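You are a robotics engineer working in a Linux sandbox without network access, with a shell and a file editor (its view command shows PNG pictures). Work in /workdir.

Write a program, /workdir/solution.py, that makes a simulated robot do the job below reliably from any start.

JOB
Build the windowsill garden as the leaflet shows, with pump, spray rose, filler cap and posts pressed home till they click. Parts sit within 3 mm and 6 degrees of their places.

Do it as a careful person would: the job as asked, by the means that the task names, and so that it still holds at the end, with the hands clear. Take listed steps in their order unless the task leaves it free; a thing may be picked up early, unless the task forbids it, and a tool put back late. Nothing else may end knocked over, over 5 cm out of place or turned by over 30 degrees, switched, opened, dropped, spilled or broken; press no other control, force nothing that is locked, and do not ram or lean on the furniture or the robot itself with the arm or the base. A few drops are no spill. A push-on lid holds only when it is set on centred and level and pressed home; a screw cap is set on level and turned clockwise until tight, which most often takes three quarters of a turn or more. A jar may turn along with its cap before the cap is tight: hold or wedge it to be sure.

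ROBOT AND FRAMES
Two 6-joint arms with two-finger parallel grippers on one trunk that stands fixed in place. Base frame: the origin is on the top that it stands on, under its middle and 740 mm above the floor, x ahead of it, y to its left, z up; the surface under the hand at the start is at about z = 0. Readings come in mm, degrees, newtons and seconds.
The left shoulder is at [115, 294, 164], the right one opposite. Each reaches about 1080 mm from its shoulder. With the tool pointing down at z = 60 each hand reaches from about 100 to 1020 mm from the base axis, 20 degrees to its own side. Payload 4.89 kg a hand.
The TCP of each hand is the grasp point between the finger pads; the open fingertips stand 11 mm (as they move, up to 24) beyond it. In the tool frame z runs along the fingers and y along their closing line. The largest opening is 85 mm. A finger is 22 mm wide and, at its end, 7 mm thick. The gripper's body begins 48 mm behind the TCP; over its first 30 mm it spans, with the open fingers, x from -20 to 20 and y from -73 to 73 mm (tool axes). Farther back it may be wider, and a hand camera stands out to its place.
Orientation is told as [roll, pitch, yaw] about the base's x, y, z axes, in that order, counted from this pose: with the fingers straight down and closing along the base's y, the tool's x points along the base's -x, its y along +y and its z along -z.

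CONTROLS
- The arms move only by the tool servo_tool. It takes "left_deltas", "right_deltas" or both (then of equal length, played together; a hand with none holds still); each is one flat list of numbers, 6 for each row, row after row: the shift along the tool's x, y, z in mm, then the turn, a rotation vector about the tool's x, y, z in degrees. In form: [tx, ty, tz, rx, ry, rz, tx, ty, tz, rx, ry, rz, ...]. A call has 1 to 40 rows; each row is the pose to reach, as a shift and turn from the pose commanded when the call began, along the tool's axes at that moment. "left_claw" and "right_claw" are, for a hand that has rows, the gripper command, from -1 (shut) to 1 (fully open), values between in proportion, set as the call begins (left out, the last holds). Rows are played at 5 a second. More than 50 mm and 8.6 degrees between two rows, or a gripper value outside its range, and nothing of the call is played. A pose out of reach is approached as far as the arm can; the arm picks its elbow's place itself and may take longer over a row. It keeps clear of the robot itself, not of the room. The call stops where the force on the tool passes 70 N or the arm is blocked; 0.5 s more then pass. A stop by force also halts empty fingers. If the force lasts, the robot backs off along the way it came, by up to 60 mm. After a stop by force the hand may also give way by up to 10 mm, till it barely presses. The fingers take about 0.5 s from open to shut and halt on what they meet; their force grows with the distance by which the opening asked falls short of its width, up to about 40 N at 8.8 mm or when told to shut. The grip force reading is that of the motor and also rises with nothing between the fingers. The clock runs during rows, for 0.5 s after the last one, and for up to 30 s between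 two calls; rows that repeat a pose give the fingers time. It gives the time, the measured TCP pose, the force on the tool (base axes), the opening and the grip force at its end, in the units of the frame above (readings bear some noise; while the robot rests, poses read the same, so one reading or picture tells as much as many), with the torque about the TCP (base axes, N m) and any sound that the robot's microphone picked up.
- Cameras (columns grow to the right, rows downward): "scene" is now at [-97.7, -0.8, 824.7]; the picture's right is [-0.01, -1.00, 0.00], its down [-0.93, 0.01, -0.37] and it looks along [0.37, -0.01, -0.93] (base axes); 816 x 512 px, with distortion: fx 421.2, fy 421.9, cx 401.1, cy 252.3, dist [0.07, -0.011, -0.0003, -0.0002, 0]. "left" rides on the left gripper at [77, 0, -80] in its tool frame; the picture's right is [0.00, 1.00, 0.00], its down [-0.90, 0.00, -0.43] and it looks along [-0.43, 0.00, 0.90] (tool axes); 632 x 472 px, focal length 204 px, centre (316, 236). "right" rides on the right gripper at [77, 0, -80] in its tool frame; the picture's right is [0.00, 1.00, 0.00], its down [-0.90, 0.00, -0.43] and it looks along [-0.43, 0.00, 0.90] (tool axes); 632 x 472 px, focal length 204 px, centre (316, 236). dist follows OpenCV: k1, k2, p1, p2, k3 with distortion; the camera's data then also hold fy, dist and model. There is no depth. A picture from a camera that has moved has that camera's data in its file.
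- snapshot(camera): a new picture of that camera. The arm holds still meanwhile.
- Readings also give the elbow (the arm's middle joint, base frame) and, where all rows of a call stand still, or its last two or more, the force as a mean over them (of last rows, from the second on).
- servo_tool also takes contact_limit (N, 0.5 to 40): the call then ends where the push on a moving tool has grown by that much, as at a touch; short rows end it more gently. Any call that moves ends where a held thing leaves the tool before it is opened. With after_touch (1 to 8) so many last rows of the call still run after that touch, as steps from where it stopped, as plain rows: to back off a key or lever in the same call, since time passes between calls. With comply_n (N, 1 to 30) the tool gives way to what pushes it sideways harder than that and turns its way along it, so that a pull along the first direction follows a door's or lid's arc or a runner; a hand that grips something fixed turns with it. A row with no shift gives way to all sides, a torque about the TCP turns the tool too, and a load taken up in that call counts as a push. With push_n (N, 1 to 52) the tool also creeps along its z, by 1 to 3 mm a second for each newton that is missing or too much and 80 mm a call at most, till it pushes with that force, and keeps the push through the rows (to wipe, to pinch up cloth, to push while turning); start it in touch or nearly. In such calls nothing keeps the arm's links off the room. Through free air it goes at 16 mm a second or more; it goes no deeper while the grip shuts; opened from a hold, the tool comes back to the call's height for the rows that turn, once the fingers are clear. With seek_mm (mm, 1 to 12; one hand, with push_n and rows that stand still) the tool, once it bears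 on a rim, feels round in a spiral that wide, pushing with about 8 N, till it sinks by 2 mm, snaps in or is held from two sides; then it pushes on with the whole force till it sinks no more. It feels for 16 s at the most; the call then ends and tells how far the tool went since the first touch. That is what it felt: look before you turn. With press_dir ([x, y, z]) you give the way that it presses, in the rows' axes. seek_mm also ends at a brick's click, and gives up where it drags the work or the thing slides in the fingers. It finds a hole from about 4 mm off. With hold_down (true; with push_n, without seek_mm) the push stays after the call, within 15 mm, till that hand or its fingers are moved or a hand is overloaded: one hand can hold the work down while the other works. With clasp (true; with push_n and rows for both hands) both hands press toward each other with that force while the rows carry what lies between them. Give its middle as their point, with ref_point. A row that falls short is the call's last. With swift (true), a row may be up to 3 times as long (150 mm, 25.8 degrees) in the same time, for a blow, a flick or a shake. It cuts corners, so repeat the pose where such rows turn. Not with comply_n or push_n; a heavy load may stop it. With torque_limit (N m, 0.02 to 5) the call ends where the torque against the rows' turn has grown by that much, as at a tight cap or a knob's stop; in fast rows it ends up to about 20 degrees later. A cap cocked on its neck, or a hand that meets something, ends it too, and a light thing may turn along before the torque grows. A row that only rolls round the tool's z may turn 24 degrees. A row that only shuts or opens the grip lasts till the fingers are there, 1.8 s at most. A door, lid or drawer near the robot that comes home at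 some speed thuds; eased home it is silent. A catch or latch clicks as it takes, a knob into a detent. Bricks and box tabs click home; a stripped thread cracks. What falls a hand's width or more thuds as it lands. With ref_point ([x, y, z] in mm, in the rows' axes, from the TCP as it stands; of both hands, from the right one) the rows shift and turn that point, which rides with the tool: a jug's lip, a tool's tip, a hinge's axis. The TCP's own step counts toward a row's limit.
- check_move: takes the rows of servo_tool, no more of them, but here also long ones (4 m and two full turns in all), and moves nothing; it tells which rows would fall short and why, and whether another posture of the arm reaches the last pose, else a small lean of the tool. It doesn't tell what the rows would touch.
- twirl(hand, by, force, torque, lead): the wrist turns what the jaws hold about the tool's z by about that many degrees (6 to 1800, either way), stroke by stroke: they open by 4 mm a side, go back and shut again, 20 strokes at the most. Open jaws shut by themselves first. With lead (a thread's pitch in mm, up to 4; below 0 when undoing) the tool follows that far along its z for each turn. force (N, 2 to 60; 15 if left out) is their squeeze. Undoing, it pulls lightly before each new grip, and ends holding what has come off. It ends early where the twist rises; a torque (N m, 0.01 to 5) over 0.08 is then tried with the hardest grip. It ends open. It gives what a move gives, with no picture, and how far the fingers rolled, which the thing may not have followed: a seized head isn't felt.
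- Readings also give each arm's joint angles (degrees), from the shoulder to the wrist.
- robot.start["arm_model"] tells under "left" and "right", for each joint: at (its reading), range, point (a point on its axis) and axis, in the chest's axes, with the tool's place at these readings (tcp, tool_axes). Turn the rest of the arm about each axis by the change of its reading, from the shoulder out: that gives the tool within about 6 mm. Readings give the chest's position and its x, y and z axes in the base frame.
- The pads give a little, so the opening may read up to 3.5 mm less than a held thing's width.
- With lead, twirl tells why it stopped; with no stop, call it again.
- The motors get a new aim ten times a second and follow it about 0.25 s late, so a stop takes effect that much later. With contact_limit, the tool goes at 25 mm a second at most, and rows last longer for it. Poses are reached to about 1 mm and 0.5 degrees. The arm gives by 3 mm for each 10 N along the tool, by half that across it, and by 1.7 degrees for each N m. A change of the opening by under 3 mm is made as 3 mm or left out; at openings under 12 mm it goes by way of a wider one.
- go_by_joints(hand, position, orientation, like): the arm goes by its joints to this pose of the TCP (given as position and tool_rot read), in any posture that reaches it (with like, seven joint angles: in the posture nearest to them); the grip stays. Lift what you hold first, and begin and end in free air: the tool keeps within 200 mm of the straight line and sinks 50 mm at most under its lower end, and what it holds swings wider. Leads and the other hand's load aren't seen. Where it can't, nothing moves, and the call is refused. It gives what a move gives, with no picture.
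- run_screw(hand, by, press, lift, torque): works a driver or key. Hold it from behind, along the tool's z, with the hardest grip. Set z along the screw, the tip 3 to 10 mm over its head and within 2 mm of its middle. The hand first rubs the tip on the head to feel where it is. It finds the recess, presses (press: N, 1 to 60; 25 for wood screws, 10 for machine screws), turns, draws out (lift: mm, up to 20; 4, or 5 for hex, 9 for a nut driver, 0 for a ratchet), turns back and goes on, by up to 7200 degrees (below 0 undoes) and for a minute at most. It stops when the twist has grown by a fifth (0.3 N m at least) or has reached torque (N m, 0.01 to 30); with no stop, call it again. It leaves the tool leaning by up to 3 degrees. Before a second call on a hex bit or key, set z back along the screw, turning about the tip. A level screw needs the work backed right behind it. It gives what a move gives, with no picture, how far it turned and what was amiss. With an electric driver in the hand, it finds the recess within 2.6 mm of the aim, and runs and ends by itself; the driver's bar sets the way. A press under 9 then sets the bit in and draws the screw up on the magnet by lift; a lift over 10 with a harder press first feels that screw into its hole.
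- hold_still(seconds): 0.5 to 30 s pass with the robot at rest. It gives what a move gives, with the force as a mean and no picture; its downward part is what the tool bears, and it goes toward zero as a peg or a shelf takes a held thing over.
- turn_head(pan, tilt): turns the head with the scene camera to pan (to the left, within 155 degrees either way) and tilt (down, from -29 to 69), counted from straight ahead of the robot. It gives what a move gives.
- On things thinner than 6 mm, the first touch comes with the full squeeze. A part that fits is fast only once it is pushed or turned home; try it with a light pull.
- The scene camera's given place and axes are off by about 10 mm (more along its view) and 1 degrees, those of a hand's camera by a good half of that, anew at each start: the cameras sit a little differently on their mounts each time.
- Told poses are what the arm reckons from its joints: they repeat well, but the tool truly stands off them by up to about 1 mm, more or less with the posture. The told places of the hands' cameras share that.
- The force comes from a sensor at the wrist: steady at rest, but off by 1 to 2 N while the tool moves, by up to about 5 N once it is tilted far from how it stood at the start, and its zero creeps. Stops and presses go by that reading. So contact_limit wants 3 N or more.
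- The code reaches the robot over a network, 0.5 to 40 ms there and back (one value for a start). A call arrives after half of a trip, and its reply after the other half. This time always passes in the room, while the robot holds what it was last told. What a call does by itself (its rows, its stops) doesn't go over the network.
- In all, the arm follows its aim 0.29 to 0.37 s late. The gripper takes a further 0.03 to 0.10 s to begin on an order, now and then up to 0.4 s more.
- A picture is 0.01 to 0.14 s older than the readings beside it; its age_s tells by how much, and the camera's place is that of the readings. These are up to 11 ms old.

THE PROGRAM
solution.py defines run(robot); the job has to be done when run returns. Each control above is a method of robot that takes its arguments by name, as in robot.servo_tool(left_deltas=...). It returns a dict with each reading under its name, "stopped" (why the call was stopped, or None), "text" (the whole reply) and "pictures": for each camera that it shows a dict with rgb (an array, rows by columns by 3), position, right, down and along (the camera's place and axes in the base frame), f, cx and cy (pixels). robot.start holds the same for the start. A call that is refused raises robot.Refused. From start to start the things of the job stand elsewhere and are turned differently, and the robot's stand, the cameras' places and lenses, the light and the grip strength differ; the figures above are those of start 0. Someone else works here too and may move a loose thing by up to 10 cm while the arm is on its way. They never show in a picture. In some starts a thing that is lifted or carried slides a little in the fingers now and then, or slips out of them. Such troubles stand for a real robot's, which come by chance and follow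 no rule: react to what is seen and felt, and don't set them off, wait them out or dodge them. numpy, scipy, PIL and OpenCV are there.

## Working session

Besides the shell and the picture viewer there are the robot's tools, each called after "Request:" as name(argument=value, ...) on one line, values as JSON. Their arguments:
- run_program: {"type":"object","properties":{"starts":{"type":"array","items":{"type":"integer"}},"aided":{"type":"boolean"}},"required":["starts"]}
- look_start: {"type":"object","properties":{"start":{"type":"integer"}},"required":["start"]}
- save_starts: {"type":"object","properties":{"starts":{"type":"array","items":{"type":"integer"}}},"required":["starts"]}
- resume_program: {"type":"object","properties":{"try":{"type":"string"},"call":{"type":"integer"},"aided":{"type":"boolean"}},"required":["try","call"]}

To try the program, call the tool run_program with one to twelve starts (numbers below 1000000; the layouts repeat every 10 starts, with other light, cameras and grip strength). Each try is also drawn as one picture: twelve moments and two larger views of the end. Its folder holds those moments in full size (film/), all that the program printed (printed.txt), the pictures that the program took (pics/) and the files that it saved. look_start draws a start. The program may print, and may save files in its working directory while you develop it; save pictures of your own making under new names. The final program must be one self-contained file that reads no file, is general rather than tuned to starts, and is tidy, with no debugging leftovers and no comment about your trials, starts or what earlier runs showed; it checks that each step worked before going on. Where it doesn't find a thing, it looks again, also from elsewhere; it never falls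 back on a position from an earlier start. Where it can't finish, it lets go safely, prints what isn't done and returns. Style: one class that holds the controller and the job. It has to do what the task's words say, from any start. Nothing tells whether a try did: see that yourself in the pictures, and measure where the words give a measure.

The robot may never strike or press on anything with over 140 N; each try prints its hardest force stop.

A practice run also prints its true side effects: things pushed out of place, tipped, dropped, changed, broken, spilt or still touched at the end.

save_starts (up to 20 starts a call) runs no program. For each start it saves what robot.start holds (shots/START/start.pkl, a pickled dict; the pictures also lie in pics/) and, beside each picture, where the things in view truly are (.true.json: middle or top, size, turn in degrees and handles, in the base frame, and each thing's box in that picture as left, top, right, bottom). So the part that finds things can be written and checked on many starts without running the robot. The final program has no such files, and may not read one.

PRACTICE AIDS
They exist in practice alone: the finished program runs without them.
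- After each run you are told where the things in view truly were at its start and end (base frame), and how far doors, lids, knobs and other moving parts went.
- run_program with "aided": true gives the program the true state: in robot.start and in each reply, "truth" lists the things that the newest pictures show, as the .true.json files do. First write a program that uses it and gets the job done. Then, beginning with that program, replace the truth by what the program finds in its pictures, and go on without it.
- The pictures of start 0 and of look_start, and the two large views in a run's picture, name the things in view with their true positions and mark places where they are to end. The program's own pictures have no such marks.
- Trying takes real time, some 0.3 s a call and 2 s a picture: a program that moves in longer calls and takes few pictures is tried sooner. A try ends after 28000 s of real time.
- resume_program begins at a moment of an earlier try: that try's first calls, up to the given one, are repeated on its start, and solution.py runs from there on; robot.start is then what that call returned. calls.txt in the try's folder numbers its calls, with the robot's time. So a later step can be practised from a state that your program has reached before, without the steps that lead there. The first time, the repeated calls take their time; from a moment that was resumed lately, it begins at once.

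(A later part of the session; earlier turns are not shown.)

```bash
cd /workdir && ls -la . src dev && cat dev/build.sh && cat solution.py && cat dev/harness.py
```

```text
.:
total 44
drwxr-xr-x  8 agent agent 4096 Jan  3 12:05 .
drwxr-xr-x 22 root  root  4096 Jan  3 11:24 ..
drwxr-xr-x  3 agent agent 4096 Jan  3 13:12 dev
drwxr-xr-x  2 agent agent 4096 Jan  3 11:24 pics
drwxr-xr-x 21 agent agent 4096 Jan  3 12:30 runs
drwxr-xr-x 22 agent agent 4096 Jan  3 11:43 shots
-rw-r--r--  1 agent agent   99 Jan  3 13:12 solution.py
drwxr-xr-x  2 agent agent 4096 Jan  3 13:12 src
drwxr-xr-x  3 agent agent 4096 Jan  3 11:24 start0

dev:
total 1988
drwxr-xr-x 3 agent agent   4096 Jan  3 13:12 .
drwxr-xr-x 8 agent agent   4096 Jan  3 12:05 ..
drwxr-xr-x 2 agent agent   4096 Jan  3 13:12 __pycache__
-rwxr-xr-x 1 agent agent    117 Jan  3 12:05 build.sh
-rw-r--r-- 1 agent agent   1061 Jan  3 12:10 cal0.pkl
-rw-r--r-- 1 agent agent   1061 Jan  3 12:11 cal1.pkl
-rw-r--r-- 1 agent agent   1061 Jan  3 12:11 cal2.pkl
-rw-r--r-- 1 agent agent   1061 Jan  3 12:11 cal3.pkl
-rw-r--r-- 1 agent agent   1061 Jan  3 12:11 cal4.pkl
-rw-r--r-- 1 agent agent   1061 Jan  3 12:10 cal5.pkl
-rw-r--r-- 1 agent agent   1061 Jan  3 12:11 cal6.pkl
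-rw-r--r-- 1 agent agent   1061 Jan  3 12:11 cal7.pkl
-rw-r--r-- 1 agent agent   1061 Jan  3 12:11 cal8.pkl
-rw-r--r-- 1 agent agent   1061 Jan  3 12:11 cal9.pkl
-rw-r--r-- 1 agent agent   2269 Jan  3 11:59 calB.py
-rw-r--r-- 1 agent agent  76903 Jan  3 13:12 garden.py
-rw-r--r-- 1 agent agent   4859 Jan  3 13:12 harness.py
-rw-r--r-- 1 agent agent   3180 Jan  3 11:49 lib.py
-rw-r--r-- 1 agent agent 827632 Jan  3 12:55 m1.png
-rw-r--r-- 1 agent agent 852372 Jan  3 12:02 m2.png
-rw-r--r-- 1 agent agent   5424 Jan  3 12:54 meas.py
-rw-r--r-- 1 agent agent    887 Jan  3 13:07 mkworld.py
-rw-r--r-- 1 agent agent    541 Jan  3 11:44 mont.py
-rw-r--r-- 1 agent agent    457 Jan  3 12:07 mount3.pkl
-rw-r--r-- 1 agent agent    880 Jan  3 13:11 o1
-rw-r--r-- 1 agent agent    851 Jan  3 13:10 o2
-rw-r--r-- 1 agent agent    625 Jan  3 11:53 sheet.py
-rw-r--r-- 1 agent agent   1605 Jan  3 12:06 t1.py
-rw-r--r-- 1 agent agent   1044 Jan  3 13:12 t10.py
-rw-r--r-- 1 agent agent    488 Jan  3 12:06 t2.py
-rw-r--r-- 1 agent agent   1213 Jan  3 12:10 t3.py
-rw-r--r-- 1 agent agent    353 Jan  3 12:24 t4.py
-rw-r--r-- 1 agent agent   1184 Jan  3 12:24 t5.py
-rw-r--r-- 1 agent agent   1837 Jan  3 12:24 t6.py
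-rw-r--r-- 1 agent agent   1887 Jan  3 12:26 t7.py
-rw-r--r-- 1 agent agent    882 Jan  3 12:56 t8.py
-rw-r--r-- 1 agent agent    781 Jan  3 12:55 t9.py
-rw-r--r-- 1 agent agent   9096 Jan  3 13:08 world0.pkl
-rw-r--r-- 1 agent agent   9102 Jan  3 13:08 world1.pkl
-rw-r--r-- 1 agent agent   9098 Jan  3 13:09 world2.pkl
-rw-r--r-- 1 agent agent   9095 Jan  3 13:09 world3.pkl
-rw-r--r-- 1 agent agent   9098 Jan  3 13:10 world4.pkl
-rw-r--r-- 1 agent agent   9032 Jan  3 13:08 world5.pkl
-rw-r--r-- 1 agent agent   9098 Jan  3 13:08 world6.pkl
-rw-r--r-- 1 agent agent   9098 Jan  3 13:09 world7.pkl
-rw-r--r-- 1 agent agent   9100 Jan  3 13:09 world8.pkl
-rw-r--r-- 1 agent agent   9097 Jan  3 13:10 world9.pkl

src:
total 108
drwxr-xr-x 2 agent agent  4096 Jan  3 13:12 .
drwxr-xr-x 8 agent agent  4096 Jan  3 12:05 ..
-rw-r--r-- 1 agent agent  1533 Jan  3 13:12 00_head.py
-rw-r--r-- 1 agent agent  3343 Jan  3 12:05 05_math.py
-rw-r--r-- 1 agent agent  3167 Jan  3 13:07 07_shapes.py
-rw-r--r-- 1 agent agent  6983 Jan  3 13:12 08_parts.py
-rw-r--r-- 1 agent agent   436 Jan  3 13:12 10_class.py
-rw-r--r-- 1 agent agent  8732 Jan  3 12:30 20_arm.py
-rw-r--r-- 1 agent agent  4429 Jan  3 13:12 30_motion.py
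-rw-r--r-- 1 agent agent 14540 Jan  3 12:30 40_vision.py
-rw-r--r-- 1 agent agent  7216 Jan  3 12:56 45_detect.py
-rw-r--r-- 1 agent agent  3137 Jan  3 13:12 50_world.py
-rw-r--r-- 1 agent agent  9235 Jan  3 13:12 55_survey.py
-rw-r--r-- 1 agent agent  6505 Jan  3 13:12 60_grasp.py
-rw-r--r-- 1 agent agent  7647 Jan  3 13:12 70_handle.py
#!/bin/bash
cd /workdir; cat src/[0-9]*.py > dev/garden.py; python3 -m py_compile dev/garden.py; wc -l dev/garden.py
import sys; sys.path.insert(0,'/workdir/dev')
from harness import *
def run(robot): job(robot,0,3)
import sys, os; sys.path.insert(0,'/workdir/dev')
os.environ.setdefault('OMP_NUM_THREADS','1'); os.environ.setdefault('OPENBLAS_NUM_THREADS','1')
import pickle, time, resource
from garden import *
import garden as G
cv2.setNumThreads(1)
class Counter:
    """counts robot calls and remembers the newest truth"""
    def __init__(s,robot): s._r=robot; s.n=0; s.truth=None; s.start=robot.start; s.Refused=robot.Refused; s.f=open('replies.txt','w')
    def __getattr__(s,name):
        f=getattr(s._r,name)
        def call(**k):
            s.n+=1; r=f(**k); s.truth=r.get('truth',s.truth)
            if name!='snapshot': print('#',s.n,name,{a:(b if not a.endswith('deltas') else (len(b)//6,b[-6:])) for a,b in k.items()},'\n',r.get('text'),file=s.f,flush=True)
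            return r
        return call
class Rec(GardenBuilder):
    def __init__(s,robot):
        super().__init__(Counter(robot)); s.nviews=0; s.t0=time.time(); s.tag=''; s.logf=open('log.txt','w'); s.vf=open('views.seq','wb')
    def log(s,*a):
        print(f"[{s.robot.n} t{s.state['time']:.0f}]",*[np.round(x,2) if isinstance(x,(float,np.floating,np.ndarray)) else x for x in a],file=s.logf,flush=True)
    def snap(s,hand):
        v=super().snap(hand); v.truth=s.robot.truth; v.tag=s.tag; v.time=s.state['time']; v.index=s.nviews; v.call=s.robot.n; s.nviews+=1
        d=dict(vars(v)); d['maps']={}; d['rgb']=None; d['things']=[(t.kind,t.pose.copy()) for t in s.things]; d['mount']=dict(s.mount); pickle.dump(d,s.vf); s.vf.flush(); return v
    def dump(s,name='state.pkl'):
        pickle.dump(dict(mount=s.mount,tone=s.table_tone,things=[{k:v for k,v in vars(t).items() if k!='form'} for t in s.things],call=s.robot.n,state={k:v for k,v in s.state.items() if k!='pictures'}),open(name,'wb'))
    def restore(s,path):
        d=pickle.load(open(path,'rb')); restore(s,d)
    def usage(s):
        u=resource.getrusage(resource.RUSAGE_SELF); return f"sim {s.state['time']:.0f}s real {time.time()-s.t0:.0f}s cpu {u.ru_utime:.0f}s mem {u.ru_maxrss//1024}MB calls {s.robot.n} pics {s.nviews}"
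def restore(s,d):
    s.mount=d['mount']; s.table_tone=d['tone']; s.things=[SimpleNamespace(form=SHAPES[t['kind']],**t) for t in d['things']]
    s.tank=s.all_of('tank')[0]; s.table=s.all_of('table')[0]
def short(x):
    if isinstance(x,SimpleNamespace):
        if hasattr(x,'kind'): return f"<{x.kind} {x.pose[:3,3].round(1)}>"
        if hasattr(x,'rgb'): return f"v{getattr(x,'index','?')}"
        if hasattr(x,'held'): return f"[{x.hand} c{x.cost:.1f} {'seat' if x.seated else 'relay'} w{x.width} held{untwist(inverse(DOWNWARD)@x.held).round(1)} end{x.end[:3,3].round(0)}]"
        return 'ns'
    if isinstance(x,np.ndarray): return str(untwist(x).round(2)) if x.shape==(4,4) else (str(x.round(1)) if x.size<=6 else f'arr{x.shape}')
    if isinstance(x,(float,np.floating)): return f'{x:.2f}'
    if isinstance(x,(list,tuple)): return '('+' '.join(short(y) for y in x[:6])+')'
    return str(x)
def traced(name):
    f=getattr(GardenBuilder,name)
    def w(s,*a,**k):
        d=s.depth=getattr(s,'depth',0)+1; old=s.tag; s.tag=name if name!='look' else old
        r=f(s,*a,**k); s.depth=d-1; s.tag=old; s.log('  '*d+name,*[short(x) for x in a],'->',short(r)); return r
    setattr(Rec,name,w)
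np.set_printoptions(suppress=True,linewidth=200)
for n in ('install take confirm check_grip register carry_to set_down insert hunt find_small look_at lose find_large find_workplace press wiggle verify recover relocate').split():
    if hasattr(GardenBuilder,n): traced(n)
_fit=GardenBuilder.fit
def fit(s,views,pose,form,*a,**k):
    r=_fit(s,views,pose,form,*a,**k)
    if s.tag in('check_grip','register','insert','confirm','verify'):
        kind=[n for n in SHAPES if SHAPES[n] is form]; ax=a[3] if len(a)>3 else k.get('axes',np.eye(4))
        d=ax[:3,:3].T@(carry(r[0],[form.middle])[0]-carry(pose,[form.middle])[0]); rot=ax[:3,:3].T@untwist(r[0]@inverse(pose))[3:]
        s.log('  '*(s.depth+1)+'fit',*kind,short(views),'moved',d,rot,'sup',r[1])
    return r
Rec.fit=fit
_play=GardenBuilder.play
def play(s,hand,poses,opening=None,**o):
    r=_play(s,hand,poses,opening,**o); e=s.tool(hand)[:3,3]-poses[-1][:3,3]
    if r or o or opening is not None or norm(e)>1.5: s.log('  '*(getattr(s,'depth',0)+1)+'play',hand[0],len(poses),opening,o,'err',e,'F',s.force(hand),'gap',s.opening(hand),s.state[hand+'_gripper_force'],r or '',s.state.get('sound') or '')
    return r
Rec.play=play
def job(robot,first=0,last=99,resume=None,cls=Rec):
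    g=cls(robot)
    if resume: g.restore(resume)
    else:
        ok=g.survey(); print('survey',ok,g.usage(),[k for k in SHAPES if g.missing(k)])
    for k,step in list(enumerate(STEPS))[first:last]:
        g.dump(f'state{k}.pkl'); g.log('STEP',k,*step)
        if not g.install(*step): print('FAILED step',k,step); break
    g.dump(); print(g.usage())
```

```bash
cd /workdir/src && cat 00_head* 05_math* 07_shapes* 08_parts*
```

```text
"""Builds the windowsill garden with two arms, guided by the hand cameras and the wrist forces.

Lengths are in mm, angles in degrees, forces in N. A pose is a 4 x 4 matrix.
"""
from itertools import product
from types import SimpleNamespace

import cv2
import numpy as np
from scipy.optimize import least_squares
from scipy.spatial.transform import Rotation

HANDS = ('left', 'right')
UP = np.array([0.0, 0.0, 1.0])

# The right arm; the left one is its mirror image.
SHOULDER = np.array([60.0, -420.0, 163.9])
UPPER_ARM, FOREARM, WRIST_SIDE, WRIST_LINK, HAND_LENGTH = 425.0, 392.0, 134.0, 100.0, 242.1
JOINT_LOW = np.array([-166.0, -91.0, 9.0, -62.0, 14.0, -171.0])
JOINT_HIGH = np.array([166.0, 108.0, 158.0, 269.0, 166.0, 171.0])
JOINT_WEIGHT = np.array([1.0, 1.0, 0.7, 0.4, 0.4, 0.25])
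PARKED = np.array([-25.0, -25.0, 80.0, 55.0, 90.0, -25.0])
PARKINGS = [PARKED + [turned, 0, 0, 0, 0, 0] for turned in (0, -50, 50)]
DOWNWARD = np.diag([-1.0, 1.0, -1.0, 1.0])
FULL_OPENING = 85.0
CAMERA = np.array([77.0, 0.0, -80.0])  # in the tool frame
SIGHT = np.array([-0.309, 0.0, 0.951])  # a line of sight that passes well clear of the fingers
TRAVEL_MARGIN = 12.0
PART_HEIGHT = 66.0  # travel stays above loose parts, wherever they are
SURE = 0.6  # the score from which a sighting is believed

CLOSE = 370.0  # the range within which a picture tells the small parts apart
HOVER = 95.0  # how far above a grasp the hand comes to look
PLAY, RELEASE = 14.0, 8.0  # how much wider than a part the fingers open to take it and to let it go

def shift(x=0.0, y=0.0, z=0.0):
    pose = np.eye(4)
    pose[:3, 3] = x, y, z
    return pose


def turn(axis, degrees):
    """The turn about 'x', 'y' or 'z'; an array of angles gives a stack of poses."""
    angle = np.radians(degrees)
    i, j = {'x': (1, 2), 'y': (2, 0), 'z': (0, 1)}[axis]
    pose = np.broadcast_to(np.eye(4), np.shape(angle) + (4, 4)).copy()
    pose[..., i, i] = pose[..., j, j] = np.cos(angle)
    pose[..., j, i] = np.sin(angle)
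    pose[..., i, j] = -np.sin(angle)
    return pose


def twist(six):
    """The pose given by a shift and a rotation vector."""
    pose = shift(*six[:3])
    pose[:3, :3] = Rotation.from_rotvec(six[3:], degrees=True).as_matrix()
    return pose


def untwist(pose):
    return np.r_[pose[:3, 3], Rotation.from_matrix(pose[:3, :3]).as_rotvec(degrees=True)]


def flat_poses(x, y, yaw, z=0.0):
    """Upright poses; arrays give a stack of them."""
    x, y, yaw = np.broadcast_arrays(x, y, yaw)
    poses = turn('z', yaw)
    poses[..., 0, 3], poses[..., 1, 3], poses[..., 2, 3] = x, y, z
    return poses


def inverse(pose):
    return np.linalg.inv(pose)


def carry(pose, points):
    """Points moved by a pose, or by each of a stack of poses."""
    return np.asarray(points, float) @ np.swapaxes(pose[..., :3, :3], -1, -2) + pose[..., None, :3, 3]


def heading(pose):
    return np.degrees(np.arctan2(pose[1, 0], pose[0, 0]))


def tilt_of(pose):
    return np.degrees(np.arccos(np.clip(pose[2, 2], -1, 1)))


def wrap(degrees):
    return (degrees + 180.0) % 360.0 - 180.0


def norm(vectors):
    return np.linalg.norm(vectors, axis=-1)


def balls(start, end, radius, count):
    """A row of balls (x, y, z, radius)."""
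    return np.c_[np.linspace(start, end, count), np.full(count, radius)]


def block(x, y, half_x, half_y, bottom, top, radius=0.0):
    """An upright box, grown sideways by radius: x, y, yaw, half sizes, radius, bottom, top."""
    return [x, y, 0.0, half_x, half_y, radius, bottom, top]


def drum(radius, bottom, top, x=0.0, y=0.0):
    return block(x, y, 0.0, 0.0, bottom, top, radius)


def distance_to_blocks(points, blocks):
    """The distance of each point to each block; below zero inside."""
    x, y, yaw, half_x, half_y, radius, bottom, top = np.asarray(blocks, np.float32).T
    px, py, pz = (np.asarray(points[..., k, None], np.float32) for k in range(3))
    cos, sin = np.cos(np.radians(yaw)), np.sin(np.radians(yaw))
    u = np.abs((px - x) * cos + (py - y) * sin) - half_x
    v = np.abs((py - y) * cos - (px - x) * sin) - half_y
    side = np.sqrt(np.maximum(u, 0) ** 2 + np.maximum(v, 0) ** 2) + np.minimum(np.maximum(u, v), 0) - radius
    height = np.maximum(bottom - pz, pz - top)
    return np.sqrt(np.maximum(side, 0) ** 2 + np.maximum(height, 0) ** 2) + np.minimum(np.maximum(side, height), 0)


def gap_between(centres_a, radii_a, centres_b, radii_b):
    """The least gap between two sets of balls, for each entry of a stack."""
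    squared = ((centres_a ** 2).sum(-1)[..., None] + (centres_b ** 2).sum(-1)[..., None, :]
               - 2 * centres_a @ np.swapaxes(centres_b, -1, -2))
    return (np.sqrt(np.maximum(squared, 0)) - radii_a[:, None] - radii_b).min(axis=(-1, -2))


def fingertip(opening):
    """How far the fingertips stand beyond the TCP."""
    return np.sqrt(57.5 ** 2 - (opening / 2 - 5.5) ** 2) - 33.0



def circle(radius, z, x=0.0, y=0.0, start=0.0, end=360.0):
    """Points along an arc, each with its direction."""
    count = int(np.clip(radius * (end - start) / 150, (end - start) / 20, 48))
    angle = np.radians(start + (np.arange(count) + 0.5) / count * (end - start))
    cos, sin = np.cos(angle), np.sin(angle)
    return np.c_[x + radius * cos, y + radius * sin, z + 0 * cos, -sin, cos, 0 * cos]


def line(start, end):
    """Points along a straight edge, each with its direction."""
    start, span = np.array(start, float), np.subtract(end, start)
    count = int(np.clip(norm(span) / 3, 3, 30))
    along = (np.arange(count)[:, None] + 0.5) / count
    return np.c_[start + along * span, np.tile(span / norm(span), (count, 1))]


def rectangle(half_x, half_y, z, corner=1.0, x=0.0, y=0.0):
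    """The straight parts of a level rectangle."""
    a, b = half_x - corner, half_y - corner
    edges = [line([x - a, y + side * half_y, z], [x + a, y + side * half_y, z]) for side in (-1, 1)]
    edges += [line([x + side * half_x, y - b, z], [x + side * half_x, y + b, z]) for side in (-1, 1)]
    return np.concatenate(edges)


def cuboid(half_x, half_y, bottom, top, corner=1.0):
    uprights = [line([a * half_x, b * half_y, bottom + corner], [a * half_x, b * half_y, top - corner])
                for a in (-1, 1) for b in (-1, 1)]
    return np.concatenate([rectangle(half_x, half_y, z, corner) for z in (bottom, top)] + uprights)


def shape(edges, blocks=(), cones=(), **more):
    """A thing as it stands upright on the origin.

    edges are its sharp edges, blocks fill it, cones are its round sides (radius and z, below and above).
    paint spans the part of it that has its colour, marks are the edges by which it is searched for, and
    rests are the turns that lay it down in the ways it can rest. A hollow thing hides none of its edges.
    """
    blocks = list(blocks)
    for low_radius, bottom, high_radius, top in cones:
        slices = int(abs(high_radius - low_radius) / 1.5) + 1
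        radii, levels = np.linspace(low_radius, high_radius, slices + 1), np.linspace(bottom, top, slices + 1)
        blocks += [drum(min(radii[k:k + 2]), levels[k], levels[k + 1]) for k in range(slices)]
    edges = np.concatenate(edges)
    form = SimpleNamespace(edges=edges, blocks=np.array(blocks, float), cones=cones, hollow=False, colour=None,
                           paint=edges, marks=edges, rests=[], count=1, round=bool(cones))
    vars(form).update(more)
    form.paint = form.paint[:, :3]
    form.middle = form.paint.mean(0)
    hull = np.r_[edges[:, :3], form.paint]
    form.stances = [np.eye(4)] + [shift(*-carry(rest, [form.middle])[0, :2], -carry(rest, hull)[:, 2].min()) @ rest
                                  for rest in form.rests]
    sides = [line(turn('z', angle)[:3, :3] @ [cone[0], 0, cone[1]], turn('z', angle)[:3, :3] @ [cone[2], 0, cone[3]])[:, :3]
             for cone in cones for angle in (0, 120, 240)]
    hull, form.skin = np.concatenate([hull] + sides), hull[:1]
    while len(form.skin) < 48:
        form.skin = np.r_[form.skin, hull[None, norm(hull[:, None] - form.skin).min(1).argmax()]]
    return form


def tank_shape():
    """The label is on the side toward -y."""
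    edges = [rectangle(140, 70, 68, 14), rectangle(137.4, 67.4, 68, 12)]
    blocks = [block(0, 0, 140, 70, 0, 3)]
    for side in (-1, 1):
        edges += [circle(12.5, 50, side * 153, 0, -40 - side * 90, 220 - side * 90), circle(7, 50, side * 153)]
        for wall in (-1.2, 1.2):
            edges += [line([side * 24 + wall, -10, 7], [side * 24 + wall, 10, 7]),
                      line([-6, side * 19 + wall, 7], [6, side * 19 + wall, 7])]
        blocks += [block(0, side * 68.5, 136, 1.5, 0, 68), block(side * 138.5, 0, 1.5, 66, 0, 68),
                   drum(12.5, 15, 50, side * 153)]
    marks = np.r_[rectangle(138.7, 68.7, 68, 14)[1::4], circle(8, 50, 153)[::5], circle(8, 50, -153)[::5]]
    return shape(edges, blocks, marks=marks, colour='green', paint=np.r_[line([-100, -70.5, 25], [100, -70.5, 25]),
                                                                         line([-100, -70.5, 47], [100, -70.5, 47])])


def deck_shape():
    """The dipstick's hole is toward -y, the filler neck toward y."""
    holes = [circle(21, 12, x, y) for x, y in POD_PLACES]
    edges = [rectangle(140, 70, 12), circle(6.5, 12, 0, -44), circle(9.5, 22, 0, 44), rectangle(26.5, 6, 32)]
    blocks = [block(0, 0, 140, 70, 0, 12), block(0, 0, 26.5, 6, 12, 32), drum(11, 12, 22, 0, 44)]
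    return shape(edges + holes, blocks, marks=np.r_[edges[0][2::5], np.concatenate(holes)[::4]], colour='green',
                 paint=edges[0])


def leaflet_shape():
    """The sheet's foot lies along x; it leans back toward y."""
    corners = np.array([[-211, 0, 0], [211, 0, 0], [211, 150.7, 266], [-211, 150.7, 266]], float)
    edges = np.concatenate([line(corners[k - 1], corners[k]) for k in range(4)])
    blocks = [block(0, (z * 0.566 + 193) / 2, 211, (193 - z * 0.566) / 2, z, z + 19) for z in np.arange(14) * 19]
    return shape([edges], blocks, marks=edges[1::3], hollow=True)


def table_shape():
    """The table with what adjoins it: a bench with plants at one end, and a leaning board behind it."""
    blocks = [block(-925, 0, 300, 1500, 0, 165), block(-1000, 0, 250, 1500, 165, 330),
              block(-250, 640, 20, 25, 0, 240), block(250, 640, 20, 25, 0, 240), block(0, 1100, 600, 400, 0, 200)]
    blocks += [block(0, 690 - (z - 140) * 0.3, 292, 18, z, z + 42) for z in range(160, 400, 42)]
    return shape([rectangle(625, 476, 0, 20)], blocks, hollow=True)


def turned_shape(cones, lines=(), lean=0.0, painted=0, **more):
    """A round thing. lean is how its axis slopes when it lies; its colour begins with the cone painted."""
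    rims = [[circle(cone[0], cone[1]), circle(cone[2], cone[3])] for cone in cones]
    edges = [rims[0][0]] * (len(cones) > 1) + rims[-1] + [circle(*rim) for rim in lines]
    return shape(edges, cones=cones, paint=np.concatenate(sum(rims[painted:], [])),
                 rests=[turn('y', 90 - lean), turn('y', 180)], **more)


POST_FOOT = 18.0
POD_PLACES = [(x, y) for x in (-98, 98) for y in (-33, 33)]
SHAPES = {
    'table': table_shape(), 'tank': tank_shape(), 'deck': deck_shape(), 'leaflet': leaflet_shape(),
    'holder': shape([cuboid(75, 25, 0, 32)] + [circle(6.1, 32, x) for x in (-50, 0, 50)], [block(0, 0, 75, 25, 0, 32)],
                    marks=cuboid(75, 25, 0, 32)[::4]),
    'bar': shape([cuboid(166, 19, 0, 16), rectangle(140, 6.8, 16), circle(4.2, 16, -153), circle(4.2, 16, 153)],
                 [block(0, 0, 166, 19, 0, 16)], colour='green', paint=rectangle(140, 6.8, 16),
                 marks=np.r_[rectangle(166, 19, 16)[::2], rectangle(140, 6.8, 16)[::2]]),
    'post': shape([circle(6.9, 18), circle(6.9, 140), circle(2.5, 155)], cones=[(5.5, 0, 5.5, 18), (6.9, 18, 6.9, 140),
                  (3.7, 140, 3.7, 153)], rests=[turn('y', 90)], count=2),
    'pump': shape([cuboid(21.4, 15.4, 0.5, 27.5, 2), circle(4.3, 39.6)], [block(0, 0, 21.4, 15.4, 0.5, 27.5)],
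                  [(4.4, 28, 4.4, 39.6)], colour='black', paint=cuboid(22, 16, 0, 28), rests=[turn('x', 90), turn('y', 90)], round=False),
    'rose': turned_shape([(9.3, 0, 9.3, 16.5), (14, 16.5, 14, 22.7)], lean=16, colour='blue',
                         blocks=[drum(11, 22, 25)]),
    'cap': turned_shape([(15.4, 0, 15.4, 17.5)], colour='yellow'),
    'dipstick': turned_shape([(5.9, 0, 5.9, 56), (10.5, 56, 10.5, 68)], lean=4.7, painted=1, colour='red'),
    'basket': turned_shape([(15, 0, 18.5, 33.7), (24.25, 33.7, 24.25, 45.5)], [(19.9, 45.5)], 15, colour='black', count=4),
    'pod': turned_shape([(13.3, 0, 16.7, 52.4)], lean=3.7, colour='brown', count=4, blocks=[drum(10, 52, 64)]),
    'dome': turned_shape([(27.6, 0, 27.6, 43)], count=4)}
DECK_FITTINGS = shape([circle(6.5, 12, 0, -44), circle(9.5, 22, 0, 44)], SHAPES['deck'].blocks)
SMALL_PARTS = ('rose', 'dipstick', 'cap', 'pod', 'basket', 'pump', 'dome')

# How each part is taken: its width there, the middle of the grip (x, z), how far the fingertips reach
# past that, and the part's axis along which the fingers close (None for a round part).
GRIPS = {'pump': [(44, 0, 17, 7, 0), (32, 0, 17, 7, 1)], 'rose': [(28, 0, 19.5, 9, None)],
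         'deck': [(12, 0, 24, 9, 1)], 'cap': [(31, 0, 11, 6, None)], 'dipstick': [(21, 0, 62, 3.5, None)],
         'basket': [(48.5, 0, 40, 3.5, None)], 'pod': [(33, 0, 50, 4, None)], 'dome': [(55, 0, 32, 10, None)],
         'post': [(13.8, 0, 120, 14, None)], 'bar': [(38, x, 9, 6, 1) for x in (0, -35, 35)]}
SEAT_TILT = {'dome': 16, 'post': 65, 'dipstick': 65, 'deck': 35, 'bar': 35}
SQUEEZE = {'pod': 3.0, 'dome': 3.5, 'basket': 4.0}  # how far under its width a frail part is gripped
ENTRY = {'pump': 4, 'rose': 12, 'deck': 7, 'cap': 10, 'dipstick': 56, 'basket': 34, 'pod': 44, 'dome': 12, 'post': 18,
         'bar': 16}  # how far each part goes in
CLICKING = ('pump', 'rose', 'cap', 'post')
SYMMETRY = {'pump': 180, 'bar': 180, 'deck': 360}

# Ranges of red over green and of blue over both, as logarithms of ratios to the table's.
COLOURS = {'blue': [(-3, 0.1), (0.3, 3)], 'green': [(-3, -0.2), (-1, 0.0)], 'red': [(0.6, 3), (-3, 0)],
           'yellow': [(-0.2, 0.36), (-3, -0.22)], 'brown': [(-0.1, 0.85), (-1.3, -0.33)],
           'black': [(-0.25, 0.6), (-0.3, 0.4)]}
MAST = np.array([drum(45, 0, 70), block(-27, -10, 97, 35, 60, 100)]
                + [drum(22, z, z + 40, -14 - (z - 80) * 0.2) for z in range(100, 900, 40)])

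# The leaflet's steps: the part, what it is seated on, and its place in the tank's frame.
DECK_TOP = 73.0
STEPS = ([('pump', 'tank', (0, 0, 3)), ('rose', 'pump', (0, 0, 31)), ('deck', 'tank', (0, 0, DECK_TOP - 12)),
          ('cap', 'deck', (0, 44, DECK_TOP)), ('dipstick', 'deck', (0, -44, DECK_TOP - 56))]
         + [(kind, host, (x, y, DECK_TOP + z)) for kind, host, z in
            (('basket', 'deck', -33.7), ('pod', 'basket', -31.7), ('dome', 'basket', 0)) for x, y in POD_PLACES]
         + [('post', 'tank', (x, 0, 50 - POST_FOOT)) for x in (-153, 153)] + [('bar', 'tank', (0, 0, 190 - POST_FOOT))])
```

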